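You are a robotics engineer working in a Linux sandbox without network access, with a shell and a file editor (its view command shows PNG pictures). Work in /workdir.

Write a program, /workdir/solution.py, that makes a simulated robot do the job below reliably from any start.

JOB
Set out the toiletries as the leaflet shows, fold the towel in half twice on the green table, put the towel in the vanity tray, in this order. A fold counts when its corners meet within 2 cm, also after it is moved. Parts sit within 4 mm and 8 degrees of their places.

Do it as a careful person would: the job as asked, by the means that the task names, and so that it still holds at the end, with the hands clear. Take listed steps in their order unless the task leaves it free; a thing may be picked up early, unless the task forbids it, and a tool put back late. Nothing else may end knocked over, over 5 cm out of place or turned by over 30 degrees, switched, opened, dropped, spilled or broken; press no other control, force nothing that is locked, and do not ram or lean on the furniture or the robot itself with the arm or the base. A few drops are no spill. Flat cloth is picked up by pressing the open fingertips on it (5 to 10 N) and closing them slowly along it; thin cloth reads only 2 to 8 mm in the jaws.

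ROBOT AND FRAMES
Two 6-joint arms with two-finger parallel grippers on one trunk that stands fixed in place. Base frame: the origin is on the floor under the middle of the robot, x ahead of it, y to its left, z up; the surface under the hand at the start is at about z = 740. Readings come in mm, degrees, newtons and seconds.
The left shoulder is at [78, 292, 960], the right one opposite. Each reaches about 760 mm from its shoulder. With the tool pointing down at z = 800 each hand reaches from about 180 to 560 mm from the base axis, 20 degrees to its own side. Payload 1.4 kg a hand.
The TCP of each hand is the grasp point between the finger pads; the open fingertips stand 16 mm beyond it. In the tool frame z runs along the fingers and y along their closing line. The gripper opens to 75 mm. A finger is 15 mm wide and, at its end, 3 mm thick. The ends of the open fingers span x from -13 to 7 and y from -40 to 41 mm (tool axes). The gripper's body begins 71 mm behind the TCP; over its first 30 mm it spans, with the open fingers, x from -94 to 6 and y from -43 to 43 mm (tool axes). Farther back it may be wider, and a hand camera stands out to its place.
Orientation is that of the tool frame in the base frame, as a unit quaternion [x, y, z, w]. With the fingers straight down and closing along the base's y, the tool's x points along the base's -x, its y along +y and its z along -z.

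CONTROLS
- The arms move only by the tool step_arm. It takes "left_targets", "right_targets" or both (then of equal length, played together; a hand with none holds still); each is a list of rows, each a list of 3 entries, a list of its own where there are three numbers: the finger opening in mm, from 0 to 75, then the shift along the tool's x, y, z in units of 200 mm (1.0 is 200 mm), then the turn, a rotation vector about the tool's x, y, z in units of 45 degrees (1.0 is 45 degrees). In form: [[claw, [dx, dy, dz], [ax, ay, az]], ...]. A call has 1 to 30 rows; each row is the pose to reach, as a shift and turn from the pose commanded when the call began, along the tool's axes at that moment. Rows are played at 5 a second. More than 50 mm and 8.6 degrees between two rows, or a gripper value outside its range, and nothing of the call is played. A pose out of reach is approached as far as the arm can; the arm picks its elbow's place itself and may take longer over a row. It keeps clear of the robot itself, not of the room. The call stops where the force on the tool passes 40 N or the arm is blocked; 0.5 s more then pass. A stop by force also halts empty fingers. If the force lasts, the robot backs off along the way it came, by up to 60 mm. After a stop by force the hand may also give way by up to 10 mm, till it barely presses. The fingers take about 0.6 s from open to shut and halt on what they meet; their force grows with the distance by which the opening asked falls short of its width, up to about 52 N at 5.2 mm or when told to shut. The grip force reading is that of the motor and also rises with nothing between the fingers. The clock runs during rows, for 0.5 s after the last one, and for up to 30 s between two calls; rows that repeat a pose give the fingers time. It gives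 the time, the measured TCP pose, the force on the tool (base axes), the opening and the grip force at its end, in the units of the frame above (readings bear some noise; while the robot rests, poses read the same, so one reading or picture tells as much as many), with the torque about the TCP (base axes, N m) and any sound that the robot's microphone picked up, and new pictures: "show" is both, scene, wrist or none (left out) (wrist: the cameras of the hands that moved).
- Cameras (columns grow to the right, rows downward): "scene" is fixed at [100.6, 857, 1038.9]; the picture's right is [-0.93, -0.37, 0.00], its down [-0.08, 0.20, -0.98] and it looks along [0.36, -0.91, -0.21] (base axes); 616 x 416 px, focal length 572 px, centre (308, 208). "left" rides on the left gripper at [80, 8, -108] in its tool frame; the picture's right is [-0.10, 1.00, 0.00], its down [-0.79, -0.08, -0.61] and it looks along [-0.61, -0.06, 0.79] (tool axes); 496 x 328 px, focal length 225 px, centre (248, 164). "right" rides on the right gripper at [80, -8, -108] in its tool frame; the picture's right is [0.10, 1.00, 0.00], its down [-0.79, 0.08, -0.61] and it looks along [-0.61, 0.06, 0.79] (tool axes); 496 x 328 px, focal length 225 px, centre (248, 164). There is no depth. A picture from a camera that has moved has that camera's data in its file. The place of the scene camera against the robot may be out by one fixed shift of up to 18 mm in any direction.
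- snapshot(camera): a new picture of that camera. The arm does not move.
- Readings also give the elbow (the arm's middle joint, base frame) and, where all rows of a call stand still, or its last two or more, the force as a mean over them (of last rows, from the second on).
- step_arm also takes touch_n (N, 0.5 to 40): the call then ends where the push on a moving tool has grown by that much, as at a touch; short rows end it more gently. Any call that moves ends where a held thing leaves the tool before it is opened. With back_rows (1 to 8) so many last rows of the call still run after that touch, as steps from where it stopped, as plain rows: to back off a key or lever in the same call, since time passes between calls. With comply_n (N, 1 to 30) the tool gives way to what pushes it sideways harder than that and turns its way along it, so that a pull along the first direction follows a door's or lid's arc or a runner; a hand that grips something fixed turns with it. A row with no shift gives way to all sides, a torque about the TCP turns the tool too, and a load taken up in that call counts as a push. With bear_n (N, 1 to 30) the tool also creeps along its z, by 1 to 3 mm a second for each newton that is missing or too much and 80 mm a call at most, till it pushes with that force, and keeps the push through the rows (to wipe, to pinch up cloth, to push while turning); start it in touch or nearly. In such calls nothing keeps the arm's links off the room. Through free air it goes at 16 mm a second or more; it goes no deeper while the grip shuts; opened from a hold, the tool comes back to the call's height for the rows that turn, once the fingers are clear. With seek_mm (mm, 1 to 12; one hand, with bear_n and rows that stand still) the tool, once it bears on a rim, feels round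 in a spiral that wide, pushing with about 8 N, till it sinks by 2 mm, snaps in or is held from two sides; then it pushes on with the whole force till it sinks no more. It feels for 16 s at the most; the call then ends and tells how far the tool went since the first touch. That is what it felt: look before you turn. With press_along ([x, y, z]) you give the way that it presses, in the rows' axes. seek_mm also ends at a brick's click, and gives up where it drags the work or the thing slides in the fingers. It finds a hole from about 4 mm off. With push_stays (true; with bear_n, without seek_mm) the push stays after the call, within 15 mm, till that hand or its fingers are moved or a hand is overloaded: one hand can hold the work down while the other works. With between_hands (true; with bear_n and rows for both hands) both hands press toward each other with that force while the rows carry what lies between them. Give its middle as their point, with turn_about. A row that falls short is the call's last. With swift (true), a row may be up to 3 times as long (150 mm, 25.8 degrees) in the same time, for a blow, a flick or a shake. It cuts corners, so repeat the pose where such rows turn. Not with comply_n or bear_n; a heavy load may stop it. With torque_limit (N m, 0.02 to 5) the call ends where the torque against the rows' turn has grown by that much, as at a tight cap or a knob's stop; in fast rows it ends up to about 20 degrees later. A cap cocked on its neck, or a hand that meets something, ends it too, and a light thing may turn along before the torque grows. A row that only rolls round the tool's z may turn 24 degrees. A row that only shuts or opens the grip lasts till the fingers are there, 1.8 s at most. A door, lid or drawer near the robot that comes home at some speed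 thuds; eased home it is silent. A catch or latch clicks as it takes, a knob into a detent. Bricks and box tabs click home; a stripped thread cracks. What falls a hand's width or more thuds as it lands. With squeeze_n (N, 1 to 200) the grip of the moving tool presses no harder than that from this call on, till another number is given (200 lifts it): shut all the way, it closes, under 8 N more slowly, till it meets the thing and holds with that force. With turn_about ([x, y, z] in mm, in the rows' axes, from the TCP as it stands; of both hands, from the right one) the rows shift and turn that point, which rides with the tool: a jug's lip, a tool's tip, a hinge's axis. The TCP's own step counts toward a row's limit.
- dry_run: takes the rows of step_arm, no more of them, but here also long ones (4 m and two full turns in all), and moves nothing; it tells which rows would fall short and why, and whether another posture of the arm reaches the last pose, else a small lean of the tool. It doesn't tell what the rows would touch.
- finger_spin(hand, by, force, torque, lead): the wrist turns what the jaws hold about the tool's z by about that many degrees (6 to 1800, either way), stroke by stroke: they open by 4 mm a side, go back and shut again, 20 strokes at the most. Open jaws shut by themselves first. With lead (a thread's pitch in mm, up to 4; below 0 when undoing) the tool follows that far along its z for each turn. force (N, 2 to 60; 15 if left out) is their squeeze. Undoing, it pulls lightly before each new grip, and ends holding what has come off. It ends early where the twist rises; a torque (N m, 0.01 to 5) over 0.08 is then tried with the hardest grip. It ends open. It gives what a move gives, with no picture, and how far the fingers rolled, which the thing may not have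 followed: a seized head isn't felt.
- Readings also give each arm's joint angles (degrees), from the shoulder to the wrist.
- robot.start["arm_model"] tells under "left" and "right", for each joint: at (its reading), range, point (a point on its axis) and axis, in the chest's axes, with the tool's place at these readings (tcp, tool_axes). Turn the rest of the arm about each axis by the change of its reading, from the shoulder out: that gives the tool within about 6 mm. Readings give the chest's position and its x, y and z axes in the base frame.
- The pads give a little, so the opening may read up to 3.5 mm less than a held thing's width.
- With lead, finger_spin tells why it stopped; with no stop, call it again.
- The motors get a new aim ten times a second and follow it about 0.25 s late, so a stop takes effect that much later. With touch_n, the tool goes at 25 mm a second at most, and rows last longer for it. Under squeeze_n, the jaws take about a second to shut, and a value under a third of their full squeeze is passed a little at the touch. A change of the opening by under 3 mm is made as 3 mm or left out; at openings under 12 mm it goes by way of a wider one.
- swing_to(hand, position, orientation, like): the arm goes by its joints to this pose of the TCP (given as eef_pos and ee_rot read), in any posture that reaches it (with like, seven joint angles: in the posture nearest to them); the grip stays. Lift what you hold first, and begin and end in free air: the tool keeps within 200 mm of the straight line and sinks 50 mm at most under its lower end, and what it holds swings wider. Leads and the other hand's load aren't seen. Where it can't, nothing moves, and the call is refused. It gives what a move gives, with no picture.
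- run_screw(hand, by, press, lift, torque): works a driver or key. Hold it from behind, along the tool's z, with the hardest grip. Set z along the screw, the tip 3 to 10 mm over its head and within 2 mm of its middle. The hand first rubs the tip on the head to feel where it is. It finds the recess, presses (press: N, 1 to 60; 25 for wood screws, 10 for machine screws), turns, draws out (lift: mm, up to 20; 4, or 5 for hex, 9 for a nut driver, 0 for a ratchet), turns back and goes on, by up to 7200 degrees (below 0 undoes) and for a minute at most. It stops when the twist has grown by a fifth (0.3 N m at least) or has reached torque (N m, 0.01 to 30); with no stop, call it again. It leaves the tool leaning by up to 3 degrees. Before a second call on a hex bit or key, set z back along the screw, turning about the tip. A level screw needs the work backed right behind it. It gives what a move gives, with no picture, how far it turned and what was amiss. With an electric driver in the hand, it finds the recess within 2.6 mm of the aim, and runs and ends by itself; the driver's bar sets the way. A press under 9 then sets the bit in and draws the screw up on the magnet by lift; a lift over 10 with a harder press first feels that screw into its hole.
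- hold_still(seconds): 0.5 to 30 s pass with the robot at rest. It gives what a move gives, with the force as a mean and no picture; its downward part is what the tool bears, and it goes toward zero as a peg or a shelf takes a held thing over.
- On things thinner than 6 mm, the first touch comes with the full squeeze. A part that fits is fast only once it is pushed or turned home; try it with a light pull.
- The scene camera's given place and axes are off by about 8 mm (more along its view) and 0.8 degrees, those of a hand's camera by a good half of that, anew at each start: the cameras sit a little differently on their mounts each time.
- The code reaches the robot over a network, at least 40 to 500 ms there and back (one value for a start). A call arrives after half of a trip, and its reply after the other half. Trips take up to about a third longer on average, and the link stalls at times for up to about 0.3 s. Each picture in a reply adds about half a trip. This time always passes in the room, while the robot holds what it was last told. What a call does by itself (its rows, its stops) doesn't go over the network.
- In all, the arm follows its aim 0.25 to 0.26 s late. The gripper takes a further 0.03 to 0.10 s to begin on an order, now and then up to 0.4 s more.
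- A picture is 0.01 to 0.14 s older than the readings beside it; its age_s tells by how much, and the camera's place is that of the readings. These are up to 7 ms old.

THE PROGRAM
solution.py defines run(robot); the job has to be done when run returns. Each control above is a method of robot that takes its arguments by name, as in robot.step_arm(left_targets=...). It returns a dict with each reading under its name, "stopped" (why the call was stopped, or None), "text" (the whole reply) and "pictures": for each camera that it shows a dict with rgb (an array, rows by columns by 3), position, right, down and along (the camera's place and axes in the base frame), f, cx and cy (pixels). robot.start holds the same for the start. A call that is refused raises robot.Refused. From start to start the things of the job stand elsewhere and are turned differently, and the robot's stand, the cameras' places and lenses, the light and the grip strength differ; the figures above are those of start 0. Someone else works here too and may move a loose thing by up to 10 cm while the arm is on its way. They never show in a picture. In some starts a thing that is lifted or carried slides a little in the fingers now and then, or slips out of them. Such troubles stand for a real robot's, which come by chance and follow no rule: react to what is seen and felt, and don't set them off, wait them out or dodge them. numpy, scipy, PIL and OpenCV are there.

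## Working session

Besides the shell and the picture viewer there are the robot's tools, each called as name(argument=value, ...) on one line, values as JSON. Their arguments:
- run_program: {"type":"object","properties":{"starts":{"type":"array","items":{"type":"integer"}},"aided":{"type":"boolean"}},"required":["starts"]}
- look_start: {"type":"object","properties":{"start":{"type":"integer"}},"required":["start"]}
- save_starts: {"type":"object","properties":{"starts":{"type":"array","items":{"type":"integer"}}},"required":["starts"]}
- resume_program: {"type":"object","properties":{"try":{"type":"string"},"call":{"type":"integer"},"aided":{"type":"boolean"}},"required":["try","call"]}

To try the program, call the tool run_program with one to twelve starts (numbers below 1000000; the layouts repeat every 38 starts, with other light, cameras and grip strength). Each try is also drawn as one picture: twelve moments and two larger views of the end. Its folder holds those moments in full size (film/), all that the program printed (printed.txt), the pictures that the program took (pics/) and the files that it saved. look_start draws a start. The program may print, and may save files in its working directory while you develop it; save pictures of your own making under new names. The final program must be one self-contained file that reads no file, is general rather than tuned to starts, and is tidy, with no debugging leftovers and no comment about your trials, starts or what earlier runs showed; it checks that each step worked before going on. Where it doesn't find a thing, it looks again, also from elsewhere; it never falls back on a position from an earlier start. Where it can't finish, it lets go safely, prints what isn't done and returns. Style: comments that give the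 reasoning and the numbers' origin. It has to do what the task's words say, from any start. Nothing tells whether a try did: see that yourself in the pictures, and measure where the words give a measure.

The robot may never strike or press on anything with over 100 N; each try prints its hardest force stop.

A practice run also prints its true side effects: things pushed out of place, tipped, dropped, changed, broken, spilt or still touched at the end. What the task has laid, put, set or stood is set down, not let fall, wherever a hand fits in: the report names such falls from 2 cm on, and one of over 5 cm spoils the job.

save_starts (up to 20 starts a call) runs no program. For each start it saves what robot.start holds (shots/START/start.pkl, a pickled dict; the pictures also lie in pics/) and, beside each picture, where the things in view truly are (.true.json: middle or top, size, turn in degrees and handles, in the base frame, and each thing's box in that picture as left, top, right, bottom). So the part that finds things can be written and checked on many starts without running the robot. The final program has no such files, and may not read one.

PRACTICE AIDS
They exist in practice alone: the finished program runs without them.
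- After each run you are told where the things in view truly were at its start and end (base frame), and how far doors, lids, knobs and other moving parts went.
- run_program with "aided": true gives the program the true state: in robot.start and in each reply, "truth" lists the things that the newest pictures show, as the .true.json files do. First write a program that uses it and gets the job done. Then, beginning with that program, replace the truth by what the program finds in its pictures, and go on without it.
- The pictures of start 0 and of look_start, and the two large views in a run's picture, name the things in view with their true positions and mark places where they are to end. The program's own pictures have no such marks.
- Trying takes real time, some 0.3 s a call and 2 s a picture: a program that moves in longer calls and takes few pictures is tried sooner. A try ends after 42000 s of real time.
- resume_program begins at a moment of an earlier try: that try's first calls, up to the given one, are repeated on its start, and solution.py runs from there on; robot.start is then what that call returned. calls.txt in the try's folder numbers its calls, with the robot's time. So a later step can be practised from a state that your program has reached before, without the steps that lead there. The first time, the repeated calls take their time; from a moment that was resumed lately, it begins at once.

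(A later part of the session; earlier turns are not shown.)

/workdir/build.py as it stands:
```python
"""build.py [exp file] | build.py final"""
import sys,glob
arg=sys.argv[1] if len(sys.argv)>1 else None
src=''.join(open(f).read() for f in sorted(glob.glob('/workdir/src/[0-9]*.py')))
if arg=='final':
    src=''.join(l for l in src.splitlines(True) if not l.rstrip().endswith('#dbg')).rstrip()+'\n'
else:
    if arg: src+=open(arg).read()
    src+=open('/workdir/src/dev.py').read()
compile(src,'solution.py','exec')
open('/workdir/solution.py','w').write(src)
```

```bash
cd /workdir && cat src/dev.py; cat ov.sh; cat judge.py; cat rp.py
```

```text
# ======== development only
import pickle as _pickle, time as _time, traceback as _tb, zlib as _zlib
_LOG = []; _NOTES = []; _T = {}
def note(*a):
    s = ' '.join(np.array2string(x, precision=1 if np.abs(x).max(initial=0) > 30 else 2, suppress_small=True, max_line_width=400).replace('\n', '') if isinstance(x, np.ndarray) else ('%.2f' % x if isinstance(x, (float, np.floating)) else str(x)) for x in a)
    _NOTES.append('[%d] %s' % (len(_LOG) - 1, s))
def truth(name):
    return _T.get(name)
def _keep(r):
    r = dict(r)
    for t in r.get('truth') or []:
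        _T[t['name'] + ('_top' if 'top' in t else '')] = t
    r['pictures'] = {k: dict(v, rgb=cv2.imencode('.png', v['rgb'])[1]) for k, v in r.get('pictures', {}).items()}
    return r
class _Logged:
    def __init__(s, robot):
        s._r = robot; s.start = robot.start; s.Refused = robot.Refused; _LOG.append(('start', {}, _keep(robot.start)))
    def __getattr__(s, n):
        def f(**k):
            _snap()
            try: r = getattr(s._r, n)(**k)
            except s.Refused as e:
                _LOG.append((n, k, str(e))); note('REFUSED', n, str(e)); raise
            _LOG.append((n, k, _keep(r)))
            extra = [x + ': ' + str(r[x]) for x in r if not x.startswith(('left_', 'right_', 'chest', 'left joints', 'right joints')) and x not in ('stopped', 'text', 'time_s', 'truth', 'pictures', 'taken')]
            if extra: note('   >>', n, *extra)
            return r
        return f
_run = run
def run(robot):
    t = _time.time(); c = _time.process_time()
    try: _run(_Logged(robot))
    except Exception:
        note(_tb.format_exc()); print(_tb.format_exc()[-300:])
    note('real', _time.time() - t, 'cpu', _time.process_time() - c)
    _dump_state(); _pickle.dump(_LOG, open('log.pkl', 'wb')); open('notes.txt', 'w').write('\n'.join(_NOTES) + '\n')

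def _unpack(r):
    return dict(r, pictures={k: dict(v, rgb=cv2.imdecode(v['rgb'], 1)) for k, v in r['pictures'].items()})
class _Replay:
    class Refused(Exception): pass
    def __init__(s, d): s.L = _pickle.load(open('/workdir/runs/%s/log.pkl' % d, 'rb')); s.i = 0; s.start = _unpack(s.L[0][2])
    def __getattr__(s, n):
        def f(**k):
            s.i += 1; assert s.L[s.i][0] == n
            if isinstance(s.L[s.i][2], str): raise s.Refused(s.L[s.i][2])
            _LOG.append(s.L[s.i]); _keep(dict(s.L[s.i][2], pictures={}))
            return _unpack(s.L[s.i][2])
        return f
def mine(tray, p):
    """true base coordinates -> the program's frame"""
    t = truth('vanity tray_top')
    return tray.to_room((np.array(p) - at(t['top'], 0)) @ turn((t['yaw'] + 90) * UP) + [0, 34, 0])
_KEPT = {}; _SNAPS = {}
def keep(**k): _KEPT.update(k)
def _snap():
    import copy
    if 'body' in _KEPT: _SNAPS[len(_LOG) - 1] = [copy.deepcopy(a.__dict__) for a in _KEPT['body'].arms]
def _dump_state():
    _snap()
    _pickle.dump((_SNAPS, {k: (type(v).__name__, {a: b for a, b in v.__dict__.items() if isinstance(b, (np.ndarray, float, int, str, bool, np.floating))}) for k, v in _KEPT.items() if k != 'body'}), open('state.pkl', 'wb'))
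def resume(robot, d, call):
    """body and kept objects as they were after that call of that try"""
    snaps, objs = _pickle.load(open('/workdir/runs/%s/state.pkl' % d, 'rb'))
    L = _pickle.load(open('/workdir/runs/%s/log.pkl' % d, 'rb'))
    del _LOG[:]; _T.clear()
    for e in L[:call + 1]:
        _LOG.append(e if len(_LOG) == 0 or isinstance(e[2], str) else (e[0], e[1], dict(e[2], pictures={})))
        if not isinstance(e[2], str): _keep(dict(e[2], pictures={}))
    body = Body.__new__(Body); body.robot = robot; body.arms = []
    for s in snaps[call]:
        a = Arm.__new__(Arm); a.__dict__.update(s); a.read(robot.start); body.arms.append(a)
    body.left, body.right = body.arms
    out = {}
    for k, (c, s) in objs.items():
        o = globals()[c].__new__(globals()[c]); o.__dict__.update(s); out[k] = o
    keep(body=body, **out)
    return body, out
def ortho(views, cells, z=745.):
    ims = []
    for v in views:
        m = v.project(at(cells, z)).astype(np.float32)
        ims.append(cv2.remap(v.rgb * v.free[..., None], m, None, cv2.INTER_LINEAR))
    ims = np.array(ims); w = (ims[..., 1:2] > 5) * ims[..., 1:2] ** 2
    return (ims * w).sum(0) / (w.sum(0) + 1e-6)
def corners_true(tray):
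    t = truth('towel')
    return mine(tray, t['own_corners']) if t and truth('vanity tray_top') else np.zeros((0, 3))
_SHOTS = []
def shot(room, o):
    """picture of the work area in the tray's frame, 2 mm a pixel"""
    cells = room.tray.to_room(at(grid(np.arange(300, -300, -2.), np.arange(880, -100, -2.)), 745.))
    im = np.clip(ortho(o.views, cells) * [0.83, 1, 0.85], 0, 255).astype(np.uint8)
    cs = cv2.findContours((o.chart.read(o.mask, cells) > .5).astype(np.uint8), cv2.RETR_LIST, cv2.CHAIN_APPROX_NONE)[0]
    for c in cs: im[c[::4, 0, 1], c[::4, 0, 0]] = (0, 0, 255)
    _SHOTS.append([len(_LOG) - 1, im, room.tray])
    C = corners_true(room.tray)
    for i, c in enumerate(C): mark(c, (255, 0, 0), '%d:%d' % (i, c[2] - 740))
    cv2.putText(im, '%d %.2f' % (len(_LOG) - 1, o.cover), (4, 14), 0, 0.5, (255, 255, 0))
    note('shot', len(o.views), 'cover', o.cover, C.round(), truth('towel') and truth('towel')['lies_open'])
    _save_shot()
def _px(p):
    o = _SHOTS[-1][2].to_own(at(p, 0.)); return (int(round((880 - o[1]) / 2)), int(round((300 - o[0]) / 2)))
def _save_shot(): cv2.imwrite('shot%04d.png' % _SHOTS[-1][0], _SHOTS[-1][1][..., ::-1])
def mark(p, colour=(255, 255, 0), text='', to=None):
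    if not _SHOTS: return
    im = _SHOTS[-1][1]; cv2.circle(im, _px(p), 2, colour, -1)
    if to is not None: cv2.line(im, _px(p), _px(to), colour, 1)
    if text: cv2.putText(im, text, (_px(p)[0] + 3, _px(p)[1] - 3), 0, 0.35, colour)
    _save_shot()
def prepare(robot):
    body = Body(robot); keep(body=body)
    tray, views = calibrate(body)
    room = Room(body, tray, views); keep(tray=tray, room=room)
    room.park(body.right)
    return room
def resume_room(robot, d, call):
    body, K = resume(robot, d, call); room = K['room']; room.body = body; room.tray = K['tray']; room.things = {}
    for (kind, name), seat in zip([(Bottle, "lotion"), (Bottle, "mouthwash"), (Bottle, "bath gel"), (Carton, "dental kit"), (Soap, "soap")], SEATS):
        room.things[name] = kind(name, seat).balls(room.tray.to_room(seat), room.tray.axes)
    room.chart = Chart([-400, -850], [1300, 1300], 5.0)
    return room
def st(room, tag, *cams):
    for c in cams or ('scene',): room.body.robot.snapshot(camera=c)
    L = room.body.left; t = truth('towel')
    note(tag, corners_true(room.tray).round(), t['lies_open'], t['top_z'], 'gap', L.opening, 'tips', L.pose()[0] + L.pose()[1] @ PINCH)
    return corners_true(room.tray)
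_NAMES = {'lotion': 'lotion bottle', 'mouthwash': 'mouthwash bottle', 'bath gel': 'bath gel bottle', 'dental kit': 'dental kit', 'soap': 'wrapped soap'}
def off_truth(tray, item, foot, axes):
    """centre minus true centre, yaw minus true yaw, true tilt"""
    t = truth(_NAMES[item.name])
    if not t or not truth('vanity tray_top'): return np.zeros(0)
    return np.r_[foot + item.height / 2 * axes[:, 2] - mine(tray, t['centre']), 0 if item.round else wrap(bearing(axes[:, 1]) - t['yaw'], 180), t['tilt']].round(1)

def tw(T, tag, *cams):
    """true corners in the site's frame; a packet's corners against its first, in its own axes"""
    for c in cams: T.body.robot.snapshot(camera=c)
    C = corners_true(T.room.tray)
    if not len(C): return note(tag)
    own = lambda p: (p - T.site[0]) @ turn(T.site[1] * UP)
    tips = [own(a.pose()[0] + a.pose()[1] @ PINCH).round().astype(int).tolist() for a in T.body.arms if a.gap == 0 and a.opening > 0.5]
    D = norm((C[:, None] - C)[..., :2])[np.triu_indices(4, 1)]
    P = own(C)
    if D.max() < 80: P[1:] -= P[0]; D = D[[D.argmax()]]
    note(tag, str(P.round().astype(int).tolist()).replace(' ', ''), 'tips' * bool(tips), str(tips or '').replace(' ', ''), 'D', D[D < 80].round().astype(int).tolist())
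def setup(robot, d, call):
    room = resume_room(robot, d, call)
    T = Towel(room); keep(towel=T)
    return T
def pk(T, tag, *cams):
    """packet: centre, axis bearing, corners against the lowest in its own axes"""
    for c in cams: T.body.robot.snapshot(camera=c)
    t = truth('towel'); tray = T.room.tray
    if not t or not truth('vanity tray_top'): return note(tag)
    C, Q, M = corners_true(tray), mine(tray, t['corners']), mine(tray, t['centre'])
    i = norm((Q - C.mean(0))[:, :2]).argmin(); Q = np.roll(Q, -i, 0)
    a, b = Q[0] - Q[1] + Q[3] - Q[2], Q[0] - Q[3] + Q[1] - Q[2]
    if norm(a) < norm(b): a, b = b, a
    P = (C - C[0]) @ turn(bearing(a) * UP)
    note(tag, 'mid', tray.to_own(M)[:2].round(), 'axis %d %d' % (bearing(a), bearing(b)), 'size %d %d' % (norm(a) / 2, norm(b) / 2), 'top', t['top_z'], 'z0 %d' % (C[0, 2] - 740), str(P[1:].round().astype(int).tolist()).replace(' ', ''), 'D %d' % norm((C[:, None] - C)[..., :2]).max())
    return M, bearing(a)
# ov.sh RUN [width]: one line of events for each try
for d in runs/$1_start*; do echo -n "== ${d#*start}: "; grep -E "FAILED|SETOUT|SPREAD|FOLD1|FOLD2|STAGED|STOWED|DONE|TROUBLE|REFUSED|widths|spread:|plucked|taken|UPPER|VARIANT|STOPPED" $d/notes.txt | sed -E 's/SPREAD.*/SPREAD/; s/(FOLD1|FOLD2) .* D/\1/; s/(STAGED|STOWED) .* D/\1/; s/(plucked|taken) .*/\1/; s/; the commanded.*//; s/stopped in row [0-9]+//; s/the towel.s //; s/ +/ /g' | tr '\n' ' ' | cut -c1-${2:-1800}; done
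"""corner spreads from pasted end corners"""
import sys,numpy as np
for l in sys.stdin:
    n,c=l.split(' ',1); C=np.array(eval(c),float)
    print(n,'level %.1f'%np.linalg.norm((C[:,None]-C)[...,:2],axis=-1).max(),end=' | ')
"""offline helpers: load the sources and replay a logged try"""
import glob,pickle,sys,numpy as np,cv2
from PIL import Image
np.set_printoptions(linewidth=200,suppress=True,precision=2)
for _f in sorted(glob.glob('/workdir/src/[0-9]*.py')): exec(compile(open(_f).read(),_f,'exec'))
if 'run' not in globals(): run=None
exec(open('/workdir/src/dev.py').read())
NOTES=_NOTES
class End(BaseException): pass
def unpack(r):
    return dict(r,pictures={k:dict(v,rgb=cv2.imdecode(v['rgb'],1)) for k,v in r['pictures'].items()})
import functools
@functools.lru_cache(1)
def load(d): return pickle.load(open(glob.glob(f'/workdir/runs/{d}/log.pkl')[0],'rb'))
class Replay:
    class Refused(Exception): pass
    def __init__(s,d,stop=None): s.L=load(d); s.i=0; s.start=unpack(s.L[0][2]); s.stop=stop or len(s.L)
    def __getattr__(s,n):
        def f(**k):
            s.i+=1
            if s.i>=min(len(s.L),s.stop+1) or s.L[s.i][0]!=n: raise End(f'{s.i} {n}')
            r=s.L[s.i][2]
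            if isinstance(r,str): raise s.Refused(r)
            return unpack(r)
        return f
def sheet(ims,out='v/a.png',cols=4,scale=1):
    ims=[cv2.resize(np.ascontiguousarray(i),None,fx=scale,fy=scale,interpolation=cv2.INTER_CUBIC if scale>1 else cv2.INTER_AREA) for i in ims]
    h=max(i.shape[0] for i in ims);w=max(i.shape[1] for i in ims)
    M=np.zeros((h*-(-len(ims)//cols),w*min(cols,len(ims)),3),np.uint8)
    for k,i in enumerate(ims): M[k//cols*h:k//cols*h+i.shape[0],k%cols*w:k%cols*w+i.shape[1]]=i
    Image.fromarray(M).save('/workdir/'+out)
def label(im,t):
    im=np.ascontiguousarray(im).copy(); cv2.putText(im,str(t),(4,14),0,0.5,(255,255,0)); return im
def pics(d,lo=0,hi=10**9,cam=None):
    return [label(p['rgb'],f'{i} {c}') for i,(n,k,r) in enumerate(load(d)) if lo<=i<=hi and not isinstance(r,str) for c,p in unpack(r)['pictures'].items() if cam in(None,c)]
def views_of(d,lo=0,hi=10**9,cam=None):
    """{call: View} rebuilt from the state snapshots"""
    snaps,objs=pickle.load(open(f'/workdir/runs/{d}/state.pkl','rb')); out={}
    for i,(n,k,r) in enumerate(load(d)):
        if not lo<=i<=hi or isinstance(r,str) or i not in snaps: continue
        for c,p in unpack(r)['pictures'].items():
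            if c=='scene' or cam not in(None,c): continue
            a=Arm.__new__(Arm); a.__dict__.update(snaps[i-1 if i-1 in snaps else i][c=='right']); a.errors=snaps[max(snaps)][c=='right']['errors']; out[i]=View(a,p); out[i].raw=p['rgb']
    return out
def tray_of(d):
    t=Tray(0,0,0); t.__dict__.update(pickle.load(open(f'/workdir/runs/{d}/state.pkl','rb'))[1]['tray'][1]); return t
def truth_at(d,call):
    _T.clear()
    for n,k,r in load(d)[:call+1]:
        if not isinstance(r,str): _keep(dict(r,pictures={}))
def room_of(d):
    room=Room.__new__(Room); room.__dict__.update(pickle.load(open(f'/workdir/runs/{d}/state.pkl','rb'))[1]['room'][1]); room.tray=tray_of(d); room.chart=Chart([-400, -850], [1300, 1300], 5.0); room.things={}
    snaps=pickle.load(open(f'/workdir/runs/{d}/state.pkl','rb'))[0]
    body=Body.__new__(Body); body.arms=[]
    for s in snaps[max(snaps)]:
        a=Arm.__new__(Arm); a.__dict__.update(s); body.arms.append(a)
    body.left,body.right=body.arms; room.body=body
    return room
def crops(d,lo,hi=10**9,cols=5,scale=1,box=(60,330,150,450)):
    out=[]
    for i,(n,k,r) in enumerate(load(d)):
        if lo<=i<=hi and not isinstance(r,str):
            for c,p in unpack(r)['pictures'].items():
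                out.append(label(cv2.resize(p['rgb'][box[0]:box[1],box[2]:box[3]],(260,220)) if c=='scene' else p['rgb'][:220,118:378],f'{i} {c}'))
    sheet(out,cols=cols,scale=scale)
def shots(d,lo=0,hi=10**9,cols=8,scale=0.42,step=1):
    fs=[f for f in sorted(glob.glob(f'/workdir/runs/{d}/shot*.png')) if lo<=int(f[-8:-4])<=hi][::step]
    sheet([cv2.imread(f)[...,::-1] for f in fs],cols=cols,scale=scale); print(len(fs))
```

```bash
cd /workdir && python3 build.py && cp -r src exp/src_075
```

```text
(no output)
```

run_program(starts=[1078,1083,1081,1065,1061,1031,1084,1085,1086,1087,1088,1098], aided=true)

```text
start 1078: the program ran to its end; ended at 840 s after 529 calls; force stops 0; side effects: none; picture: runs/075_start1078/film.png
truly, at the start (base frame, mm): lotion bottle middle [405.0, 69.0, 779.0], turned -114.0 degrees; mouthwash bottle middle [339.0, -371.0, 779.0], turned -129.0 degrees; bath gel bottle middle [312.0, -265.0, 779.0], turned 114.0 degrees; dental kit middle [335.0, -155.0, 785.0], turned -96.0 degrees; wrapped soap middle [453.0, -19.0, 750.0], turned 155.0 degrees; towel middle [496.0, 232.0, 763.0], its own corners [[497.0, 270.0, 743.0], [568.0, 167.0, 744.0], [500.0, 126.0, 768.0], [399.0, 317.0, 743.0]], 28% lying open; green table top [630.0, 70.0, 740.0], turned -90.0 degrees; vanity tray top [520.0, -191.0, 746.0], turned -90.0 degrees; vanity tray middle [520.0, -225.0, 752.0], turned -90.0 degrees
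truly, at the end (base frame, mm): lotion bottle middle [629.0, -329.0, 787.0], turned -157.0 degrees; mouthwash bottle middle [581.0, -328.0, 787.0], turned -89.0 degrees; bath gel bottle middle [531.0, -329.0, 787.0], turned 94.0 degrees; dental kit middle [480.0, -329.0, 793.0], turned -90.0 degrees; wrapped soap middle [420.0, -330.0, 768.0], turned 115.0 degrees; towel middle [480.0, -196.0, 759.0], its own corners [[414.0, -104.0, 749.0], [413.0, -107.0, 768.0], [415.0, -96.0, 761.0], [413.0, -102.0, 755.0]], 26% lying open; green table top [630.0, 70.0, 740.0], turned -90.0 degrees; vanity tray top [520.0, -191.0, 746.0], turned -90.0 degrees; vanity tray middle [520.0, -225.0, 752.0], turned -90.0 degrees

start 1083: the program ran to its end; ended at 1546 s after 838 calls; force stops 0; side effects: none; picture: runs/075_start1083/film.png
truly, at the start (base frame, mm): lotion bottle middle [235.0, 246.0, 779.0], turned -159.0 degrees; mouthwash bottle middle [397.0, 119.0, 779.0], turned -100.0 degrees; bath gel bottle middle [389.0, 295.0, 779.0], turned -135.0 degrees; dental kit middle [433.0, 67.0, 785.0], turned -46.0 degrees; wrapped soap middle [536.0, -25.0, 750.0], turned -45.0 degrees; towel middle [313.0, 524.0, 761.0], its own corners [[291.0, 548.0, 743.0], [411.0, 520.0, 744.0], [382.0, 442.0, 765.0], [192.0, 518.0, 743.0]], 29% lying open; green table top [467.0, 495.0, 740.0], turned -45.0 degrees; vanity tray top [573.0, 233.0, 746.0], turned -45.0 degrees
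truly, at the end (base frame, mm): lotion bottle middle [749.0, 213.0, 787.0], turned -171.0 degrees; mouthwash bottle middle [712.0, 178.0, 787.0], turned -78.0 degrees; bath gel bottle middle [677.0, 143.0, 787.0], turned -136.0 degrees; dental kit middle [642.0, 106.0, 793.0], turned -45.0 degrees; wrapped soap middle [599.0, 64.0, 768.0], turned -28.0 degrees; towel middle [554.0, 197.0, 760.0], its own corners [[434.0, 213.0, 752.0], [446.0, 202.0, 769.0], [451.0, 203.0, 761.0], [436.0, 211.0, 757.0]], 25% lying open; green table top [467.0, 495.0, 740.0], turned -45.0 degrees; vanity tray top [573.0, 233.0, 746.0], turned -45.0 degrees; leaflet middle [669.0, 507.0, 873.0], turned -48.0 degrees

start 1081: the program ran to its end; ended at 981 s after 531 calls; force stops 0; side effects: none; picture: runs/075_start1081/film.png
truly, at the start (base frame, mm): lotion bottle middle [343.0, 144.0, 779.0], turned -38.0 degrees; mouthwash bottle middle [360.0, -269.0, 779.0], turned 141.0 degrees; bath gel bottle middle [286.0, 198.0, 779.0], turned 143.0 degrees; dental kit middle [213.0, -78.0, 785.0], turned -50.0 degrees; wrapped soap middle [214.0, -268.0, 750.0], turned 136.0 degrees; towel middle [309.0, 397.0, 760.0], its own corners [[325.0, 437.0, 743.0], [358.0, 317.0, 744.0], [266.0, 276.0, 743.0], [247.0, 525.0, 743.0]], 32% lying open; green table top [530.0, 220.0, 740.0], turned -90.0 degrees; vanity tray top [420.0, -41.0, 746.0], turned -90.0 degrees; vanity tray middle [420.0, -75.0, 752.0], turned -90.0 degrees; leaflet middle [702.0, 84.0, 873.0], turned -97.0 degrees
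truly, at the end (base frame, mm): lotion bottle middle [530.0, -179.0, 787.0], turned -82.0 degrees; mouthwash bottle middle [480.0, -178.0, 787.0], turned 134.0 degrees; bath gel bottle middle [431.0, -178.0, 787.0], turned 87.0 degrees; dental kit middle [381.0, -179.0, 793.0], turned -89.0 degrees; wrapped soap middle [321.0, -179.0, 768.0], turned -130.0 degrees; towel middle [375.0, -45.0, 760.0], its own corners [[298.0, 42.0, 749.0], [289.0, 25.0, 773.0], [298.0, 33.0, 762.0], [300.0, 44.0, 757.0]], 27% lying open; green table top [530.0, 220.0, 740.0], turned -90.0 degrees; vanity tray top [420.0, -41.0, 746.0], turned -90.0 degrees; vanity tray middle [420.0, -75.0, 752.0], turned -90.0 degrees

start 1065: the program ran to its end; ended at 912 s after 624 calls; force stops 0; side effects: none; picture: runs/075_start1065/film.png
truly, at the start (base frame, mm): lotion bottle middle [430.0, 69.0, 779.0], turned 90.0 degrees; mouthwash bottle middle [443.0, -75.0, 779.0], turned 164.0 degrees; bath gel bottle middle [449.0, -278.0, 779.0], turned 85.0 degrees; dental kit middle [400.0, -147.0, 785.0], turned -89.0 degrees; wrapped soap middle [543.0, -404.0, 750.0], turned -158.0 degrees; towel middle [536.0, 372.0, 762.0], its own corners [[544.0, 408.0, 743.0], [600.0, 292.0, 743.0], [539.0, 264.0, 770.0], [454.0, 470.0, 743.0]], 30% lying open; green table top [730.0, 170.0, 740.0], turned -90.0 degrees; vanity tray top [620.0, -91.0, 746.0], turned -90.0 degrees; vanity tray middle [620.0, -125.0, 752.0], turned -90.0 degrees
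truly, at the end (base frame, mm): lotion bottle middle [731.0, -228.0, 787.0], turned 62.0 degrees; mouthwash bottle middle [679.0, -228.0, 787.0], turned -178.0 degrees; bath gel bottle middle [631.0, -228.0, 787.0], turned 78.0 degrees; dental kit middle [581.0, -229.0, 793.0], turned -90.0 degrees; wrapped soap middle [521.0, -229.0, 768.0], turned -170.0 degrees; towel middle [575.0, -98.0, 760.0], its own corners [[508.0, -9.0, 749.0], [510.0, -8.0, 769.0], [514.0, 3.0, 763.0], [509.0, -7.0, 757.0]], 25% lying open; green table top [730.0, 170.0, 740.0], turned -90.0 degrees; vanity tray top [620.0, -91.0, 746.0], turned -90.0 degrees

start 1061: the program ran to its end; ended at 963 s after 511 calls; force stops 0; side effects: none; picture: runs/075_start1061/film.png
truly, at the start (base frame, mm): lotion bottle middle [468.0, -318.0, 779.0], turned 162.0 degrees; mouthwash bottle middle [342.0, -114.0, 779.0], turned 21.0 degrees; bath gel bottle middle [355.0, 53.0, 779.0], turned -141.0 degrees; dental kit middle [432.0, 57.0, 785.0], turned 46.0 degrees; wrapped soap middle [332.0, -245.0, 750.0], turned -83.0 degrees; towel middle [448.0, 294.0, 761.0], its own corners [[448.0, 334.0, 743.0], [525.0, 232.0, 743.0], [462.0, 184.0, 751.0], [349.0, 374.0, 743.0]], 28% lying open; green table top [630.0, 170.0, 740.0], turned -90.0 degrees; vanity tray top [520.0, -91.0, 746.0], turned -90.0 degrees; vanity tray middle [520.0, -125.0, 752.0], turned -90.0 degrees
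truly, at the end (base frame, mm): lotion bottle middle [629.0, -228.0, 787.0], turned 169.0 degrees; mouthwash bottle middle [581.0, -228.0, 787.0], turned -1.0 degrees; bath gel bottle middle [531.0, -228.0, 787.0], turned -168.0 degrees; dental kit middle [481.0, -229.0, 793.0], turned -90.0 degrees; wrapped soap middle [420.0, -229.0, 768.0], turned -103.0 degrees; towel middle [477.0, -94.0, 759.0], its own corners [[413.0, -1.0, 749.0], [411.0, -6.0, 773.0], [416.0, 7.0, 766.0], [412.0, 0.0, 756.0]], 26% lying open; green table top [630.0, 170.0, 740.0], turned -90.0 degrees; vanity tray top [520.0, -91.0, 746.0], turned -90.0 degrees; vanity tray middle [520.0, -125.0, 752.0], turned -90.0 degrees

start 1031: the program ran to its end; ended at 886 s after 543 calls; force stops 0; side effects: none; picture: runs/075_start1031/film.png
truly, at the start (base frame, mm): lotion bottle middle [373.0, -16.0, 779.0], turned 157.0 degrees; mouthwash bottle middle [424.0, 129.0, 779.0], turned 86.0 degrees; bath gel bottle middle [393.0, -82.0, 779.0], turned 153.0 degrees; dental kit middle [385.0, -136.0, 785.0], turned -83.0 degrees; wrapped soap middle [479.0, -381.0, 750.0], turned -97.0 degrees; towel middle [518.0, 203.0, 762.0], its own corners [[519.0, 237.0, 743.0], [584.0, 131.0, 744.0], [510.0, 98.0, 772.0], [426.0, 290.0, 743.0]], 28% lying open; green table top [680.0, 120.0, 740.0], turned -90.0 degrees; vanity tray top [570.0, -141.0, 746.0], turned -90.0 degrees
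truly, at the end (base frame, mm): lotion bottle middle [679.0, -278.0, 787.0], turned 144.0 degrees; mouthwash bottle middle [631.0, -278.0, 787.0], turned 29.0 degrees; bath gel bottle middle [579.0, -278.0, 787.0], turned -149.0 degrees; dental kit middle [531.0, -278.0, 793.0], turned -90.0 degrees; wrapped soap middle [471.0, -279.0, 768.0], turned -92.0 degrees; towel middle [523.0, -142.0, 759.0], its own corners [[453.0, -55.0, 749.0], [453.0, -54.0, 769.0], [451.0, -48.0, 761.0], [456.0, -51.0, 755.0]], 26% lying open; green table top [680.0, 120.0, 740.0], turned -90.0 degrees; vanity tray top [570.0, -141.0, 746.0], turned -90.0 degrees; vanity tray middle [570.0, -175.0, 752.0], turned -90.0 degrees

start 1084: the program ran to its end; ended at 785 s after 472 calls; force stops 0; side effects: none; picture: runs/075_start1084/film.png
truly, at the start (base frame, mm): lotion bottle middle [345.0, -52.0, 779.0], turned -56.0 degrees; mouthwash bottle middle [310.0, -337.0, 779.0], turned -49.0 degrees; bath gel bottle middle [333.0, -175.0, 779.0], turned 53.0 degrees; dental kit middle [319.0, -260.0, 785.0], turned 114.0 degrees; wrapped soap middle [366.0, -526.0, 750.0], turned -54.0 degrees; towel middle [447.0, 196.0, 763.0], its own corners [[444.0, 230.0, 743.0], [530.0, 156.0, 743.0], [480.0, 97.0, 760.0], [348.0, 262.0, 743.0]], 28% lying open; green table top [630.0, 20.0, 740.0], turned -90.0 degrees; vanity tray top [520.0, -241.0, 746.0], turned -90.0 degrees; vanity tray middle [520.0, -275.0, 752.0], turned -90.0 degrees
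truly, at the end (base frame, mm): lotion bottle middle [629.0, -378.0, 787.0], turned -111.0 degrees; mouthwash bottle middle [581.0, -378.0, 787.0], turned -6.0 degrees; bath gel bottle middle [531.0, -379.0, 787.0], turned 32.0 degrees; dental kit middle [481.0, -379.0, 793.0], turned 90.0 degrees; wrapped soap middle [420.0, -378.0, 768.0], turned -11.0 degrees; towel middle [482.0, -246.0, 759.0], its own corners [[417.0, -152.0, 749.0], [417.0, -157.0, 770.0], [424.0, -143.0, 766.0], [418.0, -151.0, 757.0]], 27% lying open; green table top [630.0, 20.0, 740.0], turned -90.0 degrees; vanity tray top [520.0, -241.0, 746.0], turned -90.0 degrees; vanity tray middle [520.0, -275.0, 752.0], turned -90.0 degrees

start 1085: the program ran to its end; ended at 735 s after 438 calls; force stops 0; side effects: none; picture: runs/075_start1085/film.png
truly, at the start (base frame, mm): lotion bottle middle [396.0, -180.0, 779.0], turned -53.0 degrees; mouthwash bottle middle [417.0, 122.0, 779.0], turned -24.0 degrees; bath gel bottle middle [454.0, 18.0, 779.0], turned 48.0 degrees; dental kit middle [509.0, -386.0, 785.0], turned -48.0 degrees; wrapped soap middle [368.0, -276.0, 750.0], turned -147.0 degrees; towel middle [524.0, 220.0, 762.0], its own corners [[530.0, 251.0, 743.0], [578.0, 137.0, 744.0], [502.0, 116.0, 774.0], [445.0, 323.0, 743.0]], 28% lying open; green table top [680.0, 120.0, 740.0], turned -90.0 degrees; vanity tray top [570.0, -141.0, 746.0], turned -90.0 degrees; vanity tray middle [570.0, -175.0, 752.0], turned -90.0 degrees
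truly, at the end (base frame, mm): lotion bottle middle [681.0, -278.0, 787.0], turned -69.0 degrees; mouthwash bottle middle [629.0, -278.0, 787.0], turned -66.0 degrees; bath gel bottle middle [579.0, -278.0, 787.0], turned 7.0 degrees; dental kit middle [531.0, -278.0, 793.0], turned -90.0 degrees; wrapped soap middle [470.0, -279.0, 768.0], turned -150.0 degrees; towel middle [527.0, -145.0, 759.0], its own corners [[467.0, -49.0, 749.0], [458.0, -57.0, 769.0], [463.0, -45.0, 762.0], [468.0, -48.0, 755.0]], 26% lying open; green table top [680.0, 120.0, 740.0], turned -90.0 degrees; vanity tray top [570.0, -141.0, 746.0], turned -90.0 degrees; vanity tray middle [570.0, -175.0, 752.0], turned -90.0 degrees

start 1086: the program ran to its end; ended at 959 s after 547 calls; force stops 0; side effects: none; picture: runs/075_start1086/film.png
truly, at the start (base frame, mm): lotion bottle middle [378.0, -177.0, 779.0], turned 95.0 degrees; mouthwash bottle middle [452.0, 44.0, 779.0], turned 46.0 degrees; bath gel bottle middle [420.0, -435.0, 779.0], turned -170.0 degrees; dental kit middle [345.0, 7.0, 785.0], turned 165.0 degrees; wrapped soap middle [372.0, -329.0, 750.0], turned -96.0 degrees; towel middle [472.0, 293.0, 761.0], its own corners [[464.0, 331.0, 743.0], [558.0, 251.0, 744.0], [507.0, 189.0, 768.0], [365.0, 355.0, 743.0]], 29% lying open; green table top [680.0, 120.0, 740.0], turned -90.0 degrees; vanity tray top [570.0, -141.0, 746.0], turned -90.0 degrees; vanity tray middle [570.0, -175.0, 752.0], turned -90.0 degrees
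truly, at the end (base frame, mm): lotion bottle middle [680.0, -279.0, 787.0], turned 87.0 degrees; mouthwash bottle middle [629.0, -279.0, 787.0], turned 0.0 degrees; bath gel bottle middle [580.0, -279.0, 787.0], turned -144.0 degrees; dental kit middle [530.0, -279.0, 793.0], turned 89.0 degrees; wrapped soap middle [469.0, -279.0, 768.0], turned -86.0 degrees; towel middle [527.0, -144.0, 759.0], its own corners [[458.0, -63.0, 749.0], [454.0, -50.0, 771.0], [456.0, -42.0, 767.0], [463.0, -55.0, 756.0]], 26% lying open; green table top [680.0, 120.0, 740.0], turned -90.0 degrees; vanity tray top [570.0, -141.0, 746.0], turned -90.0 degrees; vanity tray middle [570.0, -175.0, 752.0], turned -90.0 degrees

start 1087: the program ran to its end; ended at 1131 s after 684 calls; force stops 0; side effects: none; picture: runs/075_start1087/film.png
truly, at the start (base frame, mm): lotion bottle middle [308.0, 37.0, 779.0], turned 128.0 degrees; mouthwash bottle middle [266.0, -391.0, 779.0], turned 173.0 degrees; bath gel bottle middle [288.0, -279.0, 779.0], turned 34.0 degrees; dental kit middle [292.0, -184.0, 785.0], turned 89.0 degrees; wrapped soap middle [342.0, -373.0, 750.0], turned -21.0 degrees; towel middle [373.0, 190.0, 763.0], its own corners [[360.0, 222.0, 743.0], [464.0, 166.0, 744.0], [421.0, 100.0, 769.0], [254.0, 226.0, 743.0]], 28% lying open; green table top [580.0, 120.0, 740.0], turned -90.0 degrees; vanity tray top [470.0, -141.0, 746.0], turned -90.0 degrees; vanity tray middle [470.0, -175.0, 752.0], turned -90.0 degrees
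truly, at the end (base frame, mm): lotion bottle middle [579.0, -278.0, 787.0], turned 76.0 degrees; mouthwash bottle middle [529.0, -279.0, 787.0], turned -129.0 degrees; bath gel bottle middle [481.0, -279.0, 787.0], turned 26.0 degrees; dental kit middle [431.0, -279.0, 793.0], turned 90.0 degrees; wrapped soap middle [370.0, -279.0, 768.0], turned 10.0 degrees; towel middle [440.0, -142.0, 759.0], its own corners [[373.0, -43.0, 767.0], [380.0, -58.0, 779.0], [385.0, -53.0, 775.0], [374.0, -46.0, 772.0]], 27% lying open; green table top [580.0, 120.0, 740.0], turned -90.0 degrees; vanity tray top [470.0, -141.0, 746.0], turned -90.0 degrees; vanity tray middle [470.0, -175.0, 752.0], turned -90.0 degrees

start 1088: the program ran to its end; ended at 810 s after 460 calls; force stops 0; side effects: none; picture: runs/075_start1088/film.png
truly, at the start (base frame, mm): lotion bottle middle [374.0, 115.0, 779.0], turned -24.0 degrees; mouthwash bottle middle [302.0, 210.0, 779.0], turned 65.0 degrees; bath gel bottle middle [290.0, -28.0, 779.0], turned -127.0 degrees; dental kit middle [269.0, -82.0, 785.0], turned 88.0 degrees; wrapped soap middle [295.0, -299.0, 750.0], turned -167.0 degrees; towel middle [425.0, 376.0, 762.0], its own corners [[419.0, 413.0, 743.0], [514.0, 333.0, 744.0], [456.0, 277.0, 770.0], [317.0, 436.0, 743.0]], 29% lying open; green table top [580.0, 220.0, 740.0], turned -90.0 degrees; vanity tray top [470.0, -41.0, 746.0], turned -90.0 degrees; vanity tray middle [470.0, -75.0, 752.0], turned -90.0 degrees
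truly, at the end (base frame, mm): lotion bottle middle [581.0, -178.0, 787.0], turned -60.0 degrees; mouthwash bottle middle [531.0, -179.0, 787.0], turned 5.0 degrees; bath gel bottle middle [480.0, -179.0, 787.0], turned -168.0 degrees; dental kit middle [431.0, -179.0, 793.0], turned 91.0 degrees; wrapped soap middle [369.0, -178.0, 768.0], turned -114.0 degrees; towel middle [429.0, -42.0, 759.0], its own corners [[360.0, 55.0, 749.0], [357.0, 37.0, 768.0], [362.0, 55.0, 762.0], [363.0, 54.0, 756.0]], 26% lying open; green table top [580.0, 220.0, 740.0], turned -90.0 degrees; vanity tray top [470.0, -41.0, 746.0], turned -90.0 degrees; vanity tray middle [470.0, -75.0, 752.0], turned -90.0 degrees

start 1098: the program ran to its end; ended at 954 s after 590 calls; force stops 0; side effects: none; picture: runs/075_start1098/film.png
truly, at the start (base frame, mm): lotion bottle middle [498.0, 31.0, 779.0], turned -170.0 degrees; mouthwash bottle middle [346.0, 171.0, 779.0], turned -61.0 degrees; bath gel bottle middle [416.0, 131.0, 779.0], turned 146.0 degrees; dental kit middle [448.0, 84.0, 785.0], turned 20.0 degrees; wrapped soap middle [630.0, -22.0, 750.0], turned -7.0 degrees; towel middle [227.0, 544.0, 760.0], its own corners [[207.0, 569.0, 743.0], [317.0, 527.0, 743.0], [287.0, 434.0, 745.0], [108.0, 564.0, 743.0]], 31% lying open; green table top [431.0, 530.0, 740.0], turned -45.0 degrees; vanity tray top [538.0, 268.0, 746.0], turned -45.0 degrees; vanity tray middle [562.0, 244.0, 752.0], turned -45.0 degrees
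truly, at the end (base frame, mm): lotion bottle middle [713.0, 248.0, 787.0], turned 135.0 degrees; mouthwash bottle middle [678.0, 213.0, 787.0], turned -13.0 degrees; bath gel bottle middle [643.0, 178.0, 787.0], turned -170.0 degrees; dental kit middle [608.0, 142.0, 793.0], turned 135.0 degrees; wrapped soap middle [565.0, 99.0, 768.0], turned 31.0 degrees; towel middle [519.0, 240.0, 760.0], its own corners [[405.0, 265.0, 749.0], [412.0, 256.0, 772.0], [406.0, 269.0, 763.0], [407.0, 264.0, 755.0]], 25% lying open; green table top [431.0, 530.0, 740.0], turned -45.0 degrees; vanity tray top [538.0, 268.0, 746.0], turned -45.0 degrees
```

```bash
cd /workdir; bash ov.sh 075 900; grep -H tucks runs/075_*/notes.txt | sed 's/runs.075_start//; s/.notes.txt//'; python3 judge.py <<'E'
1078 [[414.0, -104.0, 749.0], [413.0, -107.0, 768.0], [415.0, -96.0, 761.0], [413.0, -102.0, 755.0]]
1083 [[434.0, 213.0, 752.0], [446.0, 202.0, 769.0], [451.0, 203.0, 761.0], [436.0, 211.0, 757.0]]
1081 [[298.0, 42.0, 749.0], [289.0, 25.0, 773.0], [298.0, 33.0, 762.0], [300.0, 44.0, 757.0]]
1065 [[508.0, -9.0, 749.0], [510.0, -8.0, 769.0], [514.0, 3.0, 763.0], [509.0, -7.0, 757.0]]
1061 [[413.0, -1.0, 749.0], [411.0, -6.0, 773.0], [416.0, 7.0, 766.0], [412.0, 0.0, 756.0]]
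1031 [[453.0, -55.0, 749.0], [453.0, -54.0, 769.0], [451.0, -48.0, 761.0], [456.0, -51.0, 755.0]]
1084 [[417.0, -152.0, 749.0], [417.0, -157.0, 770.0], [424.0, -143.0, 766.0], [418.0, -151.0, 757.0]]
1085 [[467.0, -49.0, 749.0], [458.0, -57.0, 769.0], [463.0, -45.0, 762.0], [468.0, -48.0, 755.0]]
1086 [[458.0, -63.0, 749.0], [454.0, -50.0, 771.0], [456.0, -42.0, 767.0], [463.0, -55.0, 756.0]]
1087 [[373.0, -43.0, 767.0], [380.0, -58.0, 779.0], [385.0, -53.0, 775.0], [374.0, -46.0, 772.0]]
1088 [[360.0, 55.0, 749.0], [357.0, 37.0, 768.0], [362.0, 55.0, 762.0], [363.0, 54.0, 756.0]]
1098 [[405.0, 265.0, 749.0], [412.0, 256.0, 772.0], [406.0, 269.0, 763.0], [407.0, 264.0, 755.0]]
E
```

```text
== 1031: [216] SETOUT [398] SPREAD [426] FOLD1 [7, 18] [440] widths [141.4 144.1] [464] FOLD2 [12] [510] STAGED 12 [536] STOWED 7 [543] DONE 
== 1061: [257] SETOUT [364] SPREAD [393] FOLD1 [4, 14] [406] widths [141.4 143. ] [430] FOLD2 [16] [477] STAGED 15 [504] STOWED 13 [511] DONE 
== 1065: [191] TROUBLE the lotion does not go into its well [375] SETOUT [474] SPREAD [502] FOLD1 [4, 16] [512] widths [142.3 144.5] [536] FOLD2 [16] [583] STAGED 16 [617] STOWED 13 [624] DONE 
== 1078: [229] SETOUT [374] SPREAD [402] FOLD1 [3, 18] [425] widths [141.8 142.5] [449] FOLD2 [11] [496] STAGED 12 [522] STOWED 11 [529] DONE 
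== 1081: [217] TROUBLE the soap is not between the fingers [269] SETOUT [386] SPREAD [414] FOLD1 [4, 24] [427] widths [143.7 142. ] [451] FOLD2 [14] [496] STAGED 15 [523] STOWED 21 [531] DONE 
== 1083: [240] TROUBLE the soap is not between the fingers [306] SETOUT [459] taken [460] spread: a part of the towel is out of reach [531] SPREAD [542] FAILED 0 an arm did not get to its goal [631] SPREAD [642] FAILED 0 an arm did not get to its goal [692] SPREAD [721] FOLD1 [3, 28] [735] widths [144.3 143.2] [759] FOLD2 [16] [805] STAGED 16 [831] STOWED 19 [838] DONE 
== 1084: [209] SETOUT [327] SPREAD [355] FOLD1 [4, 15] [368] widths [144. 141.5] [392] FOLD2 [18] [439] STAGED 18 [465] STOWED 15 [472] DONE 
== 1085: [225] SETOUT [298] SPREAD [328] FOLD1 [8, 15] [341] widths [140. 141.9] [365] FOLD2 [18] [405] STAGED 16 [431] STOWED 13 [438] DONE 
== 1086: [75] STOPPED (right hand): the held thing left the tool [79] TROUBLE (right hand): the held thing left the tool [254] SETOUT [409] SPREAD [437] FOLD1 [13, 15] [447] widths [146.8 144.8] [471] FOLD2 [25] [517] STAGED 25 [540] STOWED 21 [547] DONE 
== 1087: [229] SETOUT [412] spread: the towel is not in the fingers [514] taken [536] SPREAD [565] FOLD1 [1, 21] [578] widths [142.2 144.2] [602] FOLD2 [10] [650] STAGED 10 [677] STOWED 16 [684] DONE 
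== 1088: [220] SETOUT [314] SPREAD [342] FOLD1 [4, 19] [355] widths [143.2 142.1] [379] FOLD2 [11] [427] STAGED 11 [453] STOWED 18 [460] DONE 
== 1098: [81] STOPPED (left hand): the held thing left the tool [85] TROUBLE (left hand): the held thing left the tool [312] SETOUT [443] SPREAD [472] FOLD1 [1, 22] [485] widths [142.9 145.5] [509] FOLD2 [14] [556] STAGED 15 [583] STOWED 14 [590] DONE 
1031:[406]   tucks [0. 0.]
1061:[373]   tucks [0. 0.]
1065:[482]   tucks [0. 0.]
1078:[382]   tucks [0. 0.]
1081:[394]   tucks [0. 0.]
1083:[539]   tucks [0. 0.]
1083:[639]   tucks [0. 0.]
1083:[701]   tucks [0. 0.]
1084:[335]   tucks [0. 0.]
1085:[308]   tucks [0. 0.]
1086:[417]   tucks [0. 0.]
1087:[545]   tucks [0. 0.]
1088:[322]   tucks [0. 0.]
1098:[452]   tucks [0. 0.]
1078 level 11.2 | 1083 level 19.7 | 1081 level 22.0 | 1065 level 13.4 | 1061 level 13.9 | 1031 level 7.3 | 1084 level 15.7 | 1085 level 13.5 | 1086 level 21.1 | 1087 level 16.6 | 1088 level 18.7 | 1098 level 14.3 | 
```

```bash
cd /workdir && cat an8.py; python3 an8.py 075; ls exp | tr '\n' ' '
```

```text
"""layer offsets (across, along) against the bottom layer at FOLD1, FOLD2, STAGED, STOWED; layers 2,3,4 from below"""
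import sys,re,glob,numpy as np
np.set_printoptions(linewidth=200,suppress=True,precision=1)
rows=[]
for run in sys.argv[1:]:
  for d in sorted(glob.glob(f'runs/{run}_start*')):
    last={}
    for l in open(d+'/notes.txt'):
        m=re.match(r'\[\d+\] (FOLD1|FOLD2|STAGED|STOWED) .*?(\[\[.*\]\])',l)
        if m:
            if m[1]=='FOLD1': last={}
            last[m[1]]=np.array(eval(m[2]),float)
        if m and m[1]=='STOWED' and len(last)==4:
            P=last['FOLD1']; L=sorted(np.flatnonzero(P[:,1]>0),key=lambda i:P[i,2]); 
            # partner along the long side
            mate={0:1,1:0,2:3,3:2}; order=[L[0],L[1],mate[L[1]],mate[L[0]]]
            f1=np.r_[(P[order[1]]-P[order[0]])[:2],(P[order[2]]-P[order[3]])[:2]]
            Q=last['FOLD2'].copy(); Q[0]=0; Q=(Q[order]-Q[order[0]])[:,:2]
            S=np.r_[[[0,0,0]],last['STOWED']]; S=(S[order]-S[order[0]]); S=np.c_[-S[:,1],S[:,0]]
            D=lambda X:np.linalg.norm(X[:,None]-X,axis=-1).max()
            if D(Q)<50:
                rows.append(np.r_[f1,Q[1:].ravel(),D(Q),S[1:].ravel(),D(S)]); print(d[5:].ljust(12),f1.astype(int),Q[1:].ravel().astype(int),int(D(Q)),S[1:].ravel().astype(int),int(D(S)))
R=np.array(rows); print(R.mean(0)); print(R.std(0))
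075_start1031 [ 3  6 -7 17] [ 3  6 -3 12  3  6] 12 [ 3  4 -2  7  0  1] 7
075_start1061 [ 0  4 -4 13] [-2  5  2 15 -2  0] 15 [-1  1  3  8 -2 -5] 13
075_start1065 [ 1  4 -2 16] [ 0  5  4 16  2  6] 16 [ 1  2  6 12  2  1] 13
075_start1078 [-1  3 -4 18] [-2  3 -3 11 -2  1] 11 [-1  2  1  8 -1 -3] 11
075_start1081 [ 4  2  0 24] [ 4  2 -1 -5 -5 -9] 14 [  2   2  -1  -9 -11 -16] 22
075_start1083 [ 0 -3 -5 28] [  0  -3   5 -16   2 -13] 16 [  0  -3   4 -19   0 -16] 19
075_start1084 [-1  4 -4 14] [ 0  4  5 15 -1 -2] 18 [ 1  1  7  9  0 -5] 15
075_start1085 [ 6 -6 -3 15] [ 6 -6 -6  7 -8 -6] 17 [ 1  1 -4  4 -9 -8] 13
075_start1086 [ 6 11 -2 15] [ 6 11 -1 25 -3 17] 25 [ 5  8 -1 21 -3 13] 21
075_start1087 [-1 -1 -5 21] [-2  1  8 -1  1 -8] 10 [  1  -3  12 -10   8 -15] 17
075_start1088 [ 3  2 -1 19] [ 2  2  0  3 -3 -8] 11 [  3  -1   2   0  -3 -18] 18
075_start1098 [-1 -1 -4 22] [ -1  -1   0   4   1 -10] 14 [  1  -2   3   2  -1 -11] 13
[ 1.6  2.1 -3.4 18.5  1.2  2.4  0.8  7.2 -1.2 -2.2 15.3  1.3  1.   2.5  2.8 -1.7 -6.8 15.6]
[ 2.6  4.3  1.8  4.3  2.9  4.3  3.9 10.6  3.1  8.3  3.9  1.6  3.   4.2 10.5  4.7  8.7  4.1]
e1.py e10.py e11.py e12.py e13.py e14.py e15.py e16.py e17.py e18.py e19.py e2.py e20.py e21.py e22.py e23.py e24.py e25.py e26.py e27.py e28.py e29.py e3.py e30.txt e31.py e4.py e5.py e6.py e7.py e8.py e9.py e_dog.py final_065.txt lib.txt lib2.txt src_064 src_069 src_072 src_074 src_075 tmp.py towel_old.txt towel_v2.txt towel_v3.txt towel_v4.txt towel_v5.txt towel_v6.txt towel_v7.txt towel_v8.txt towel_v9.txt 
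```

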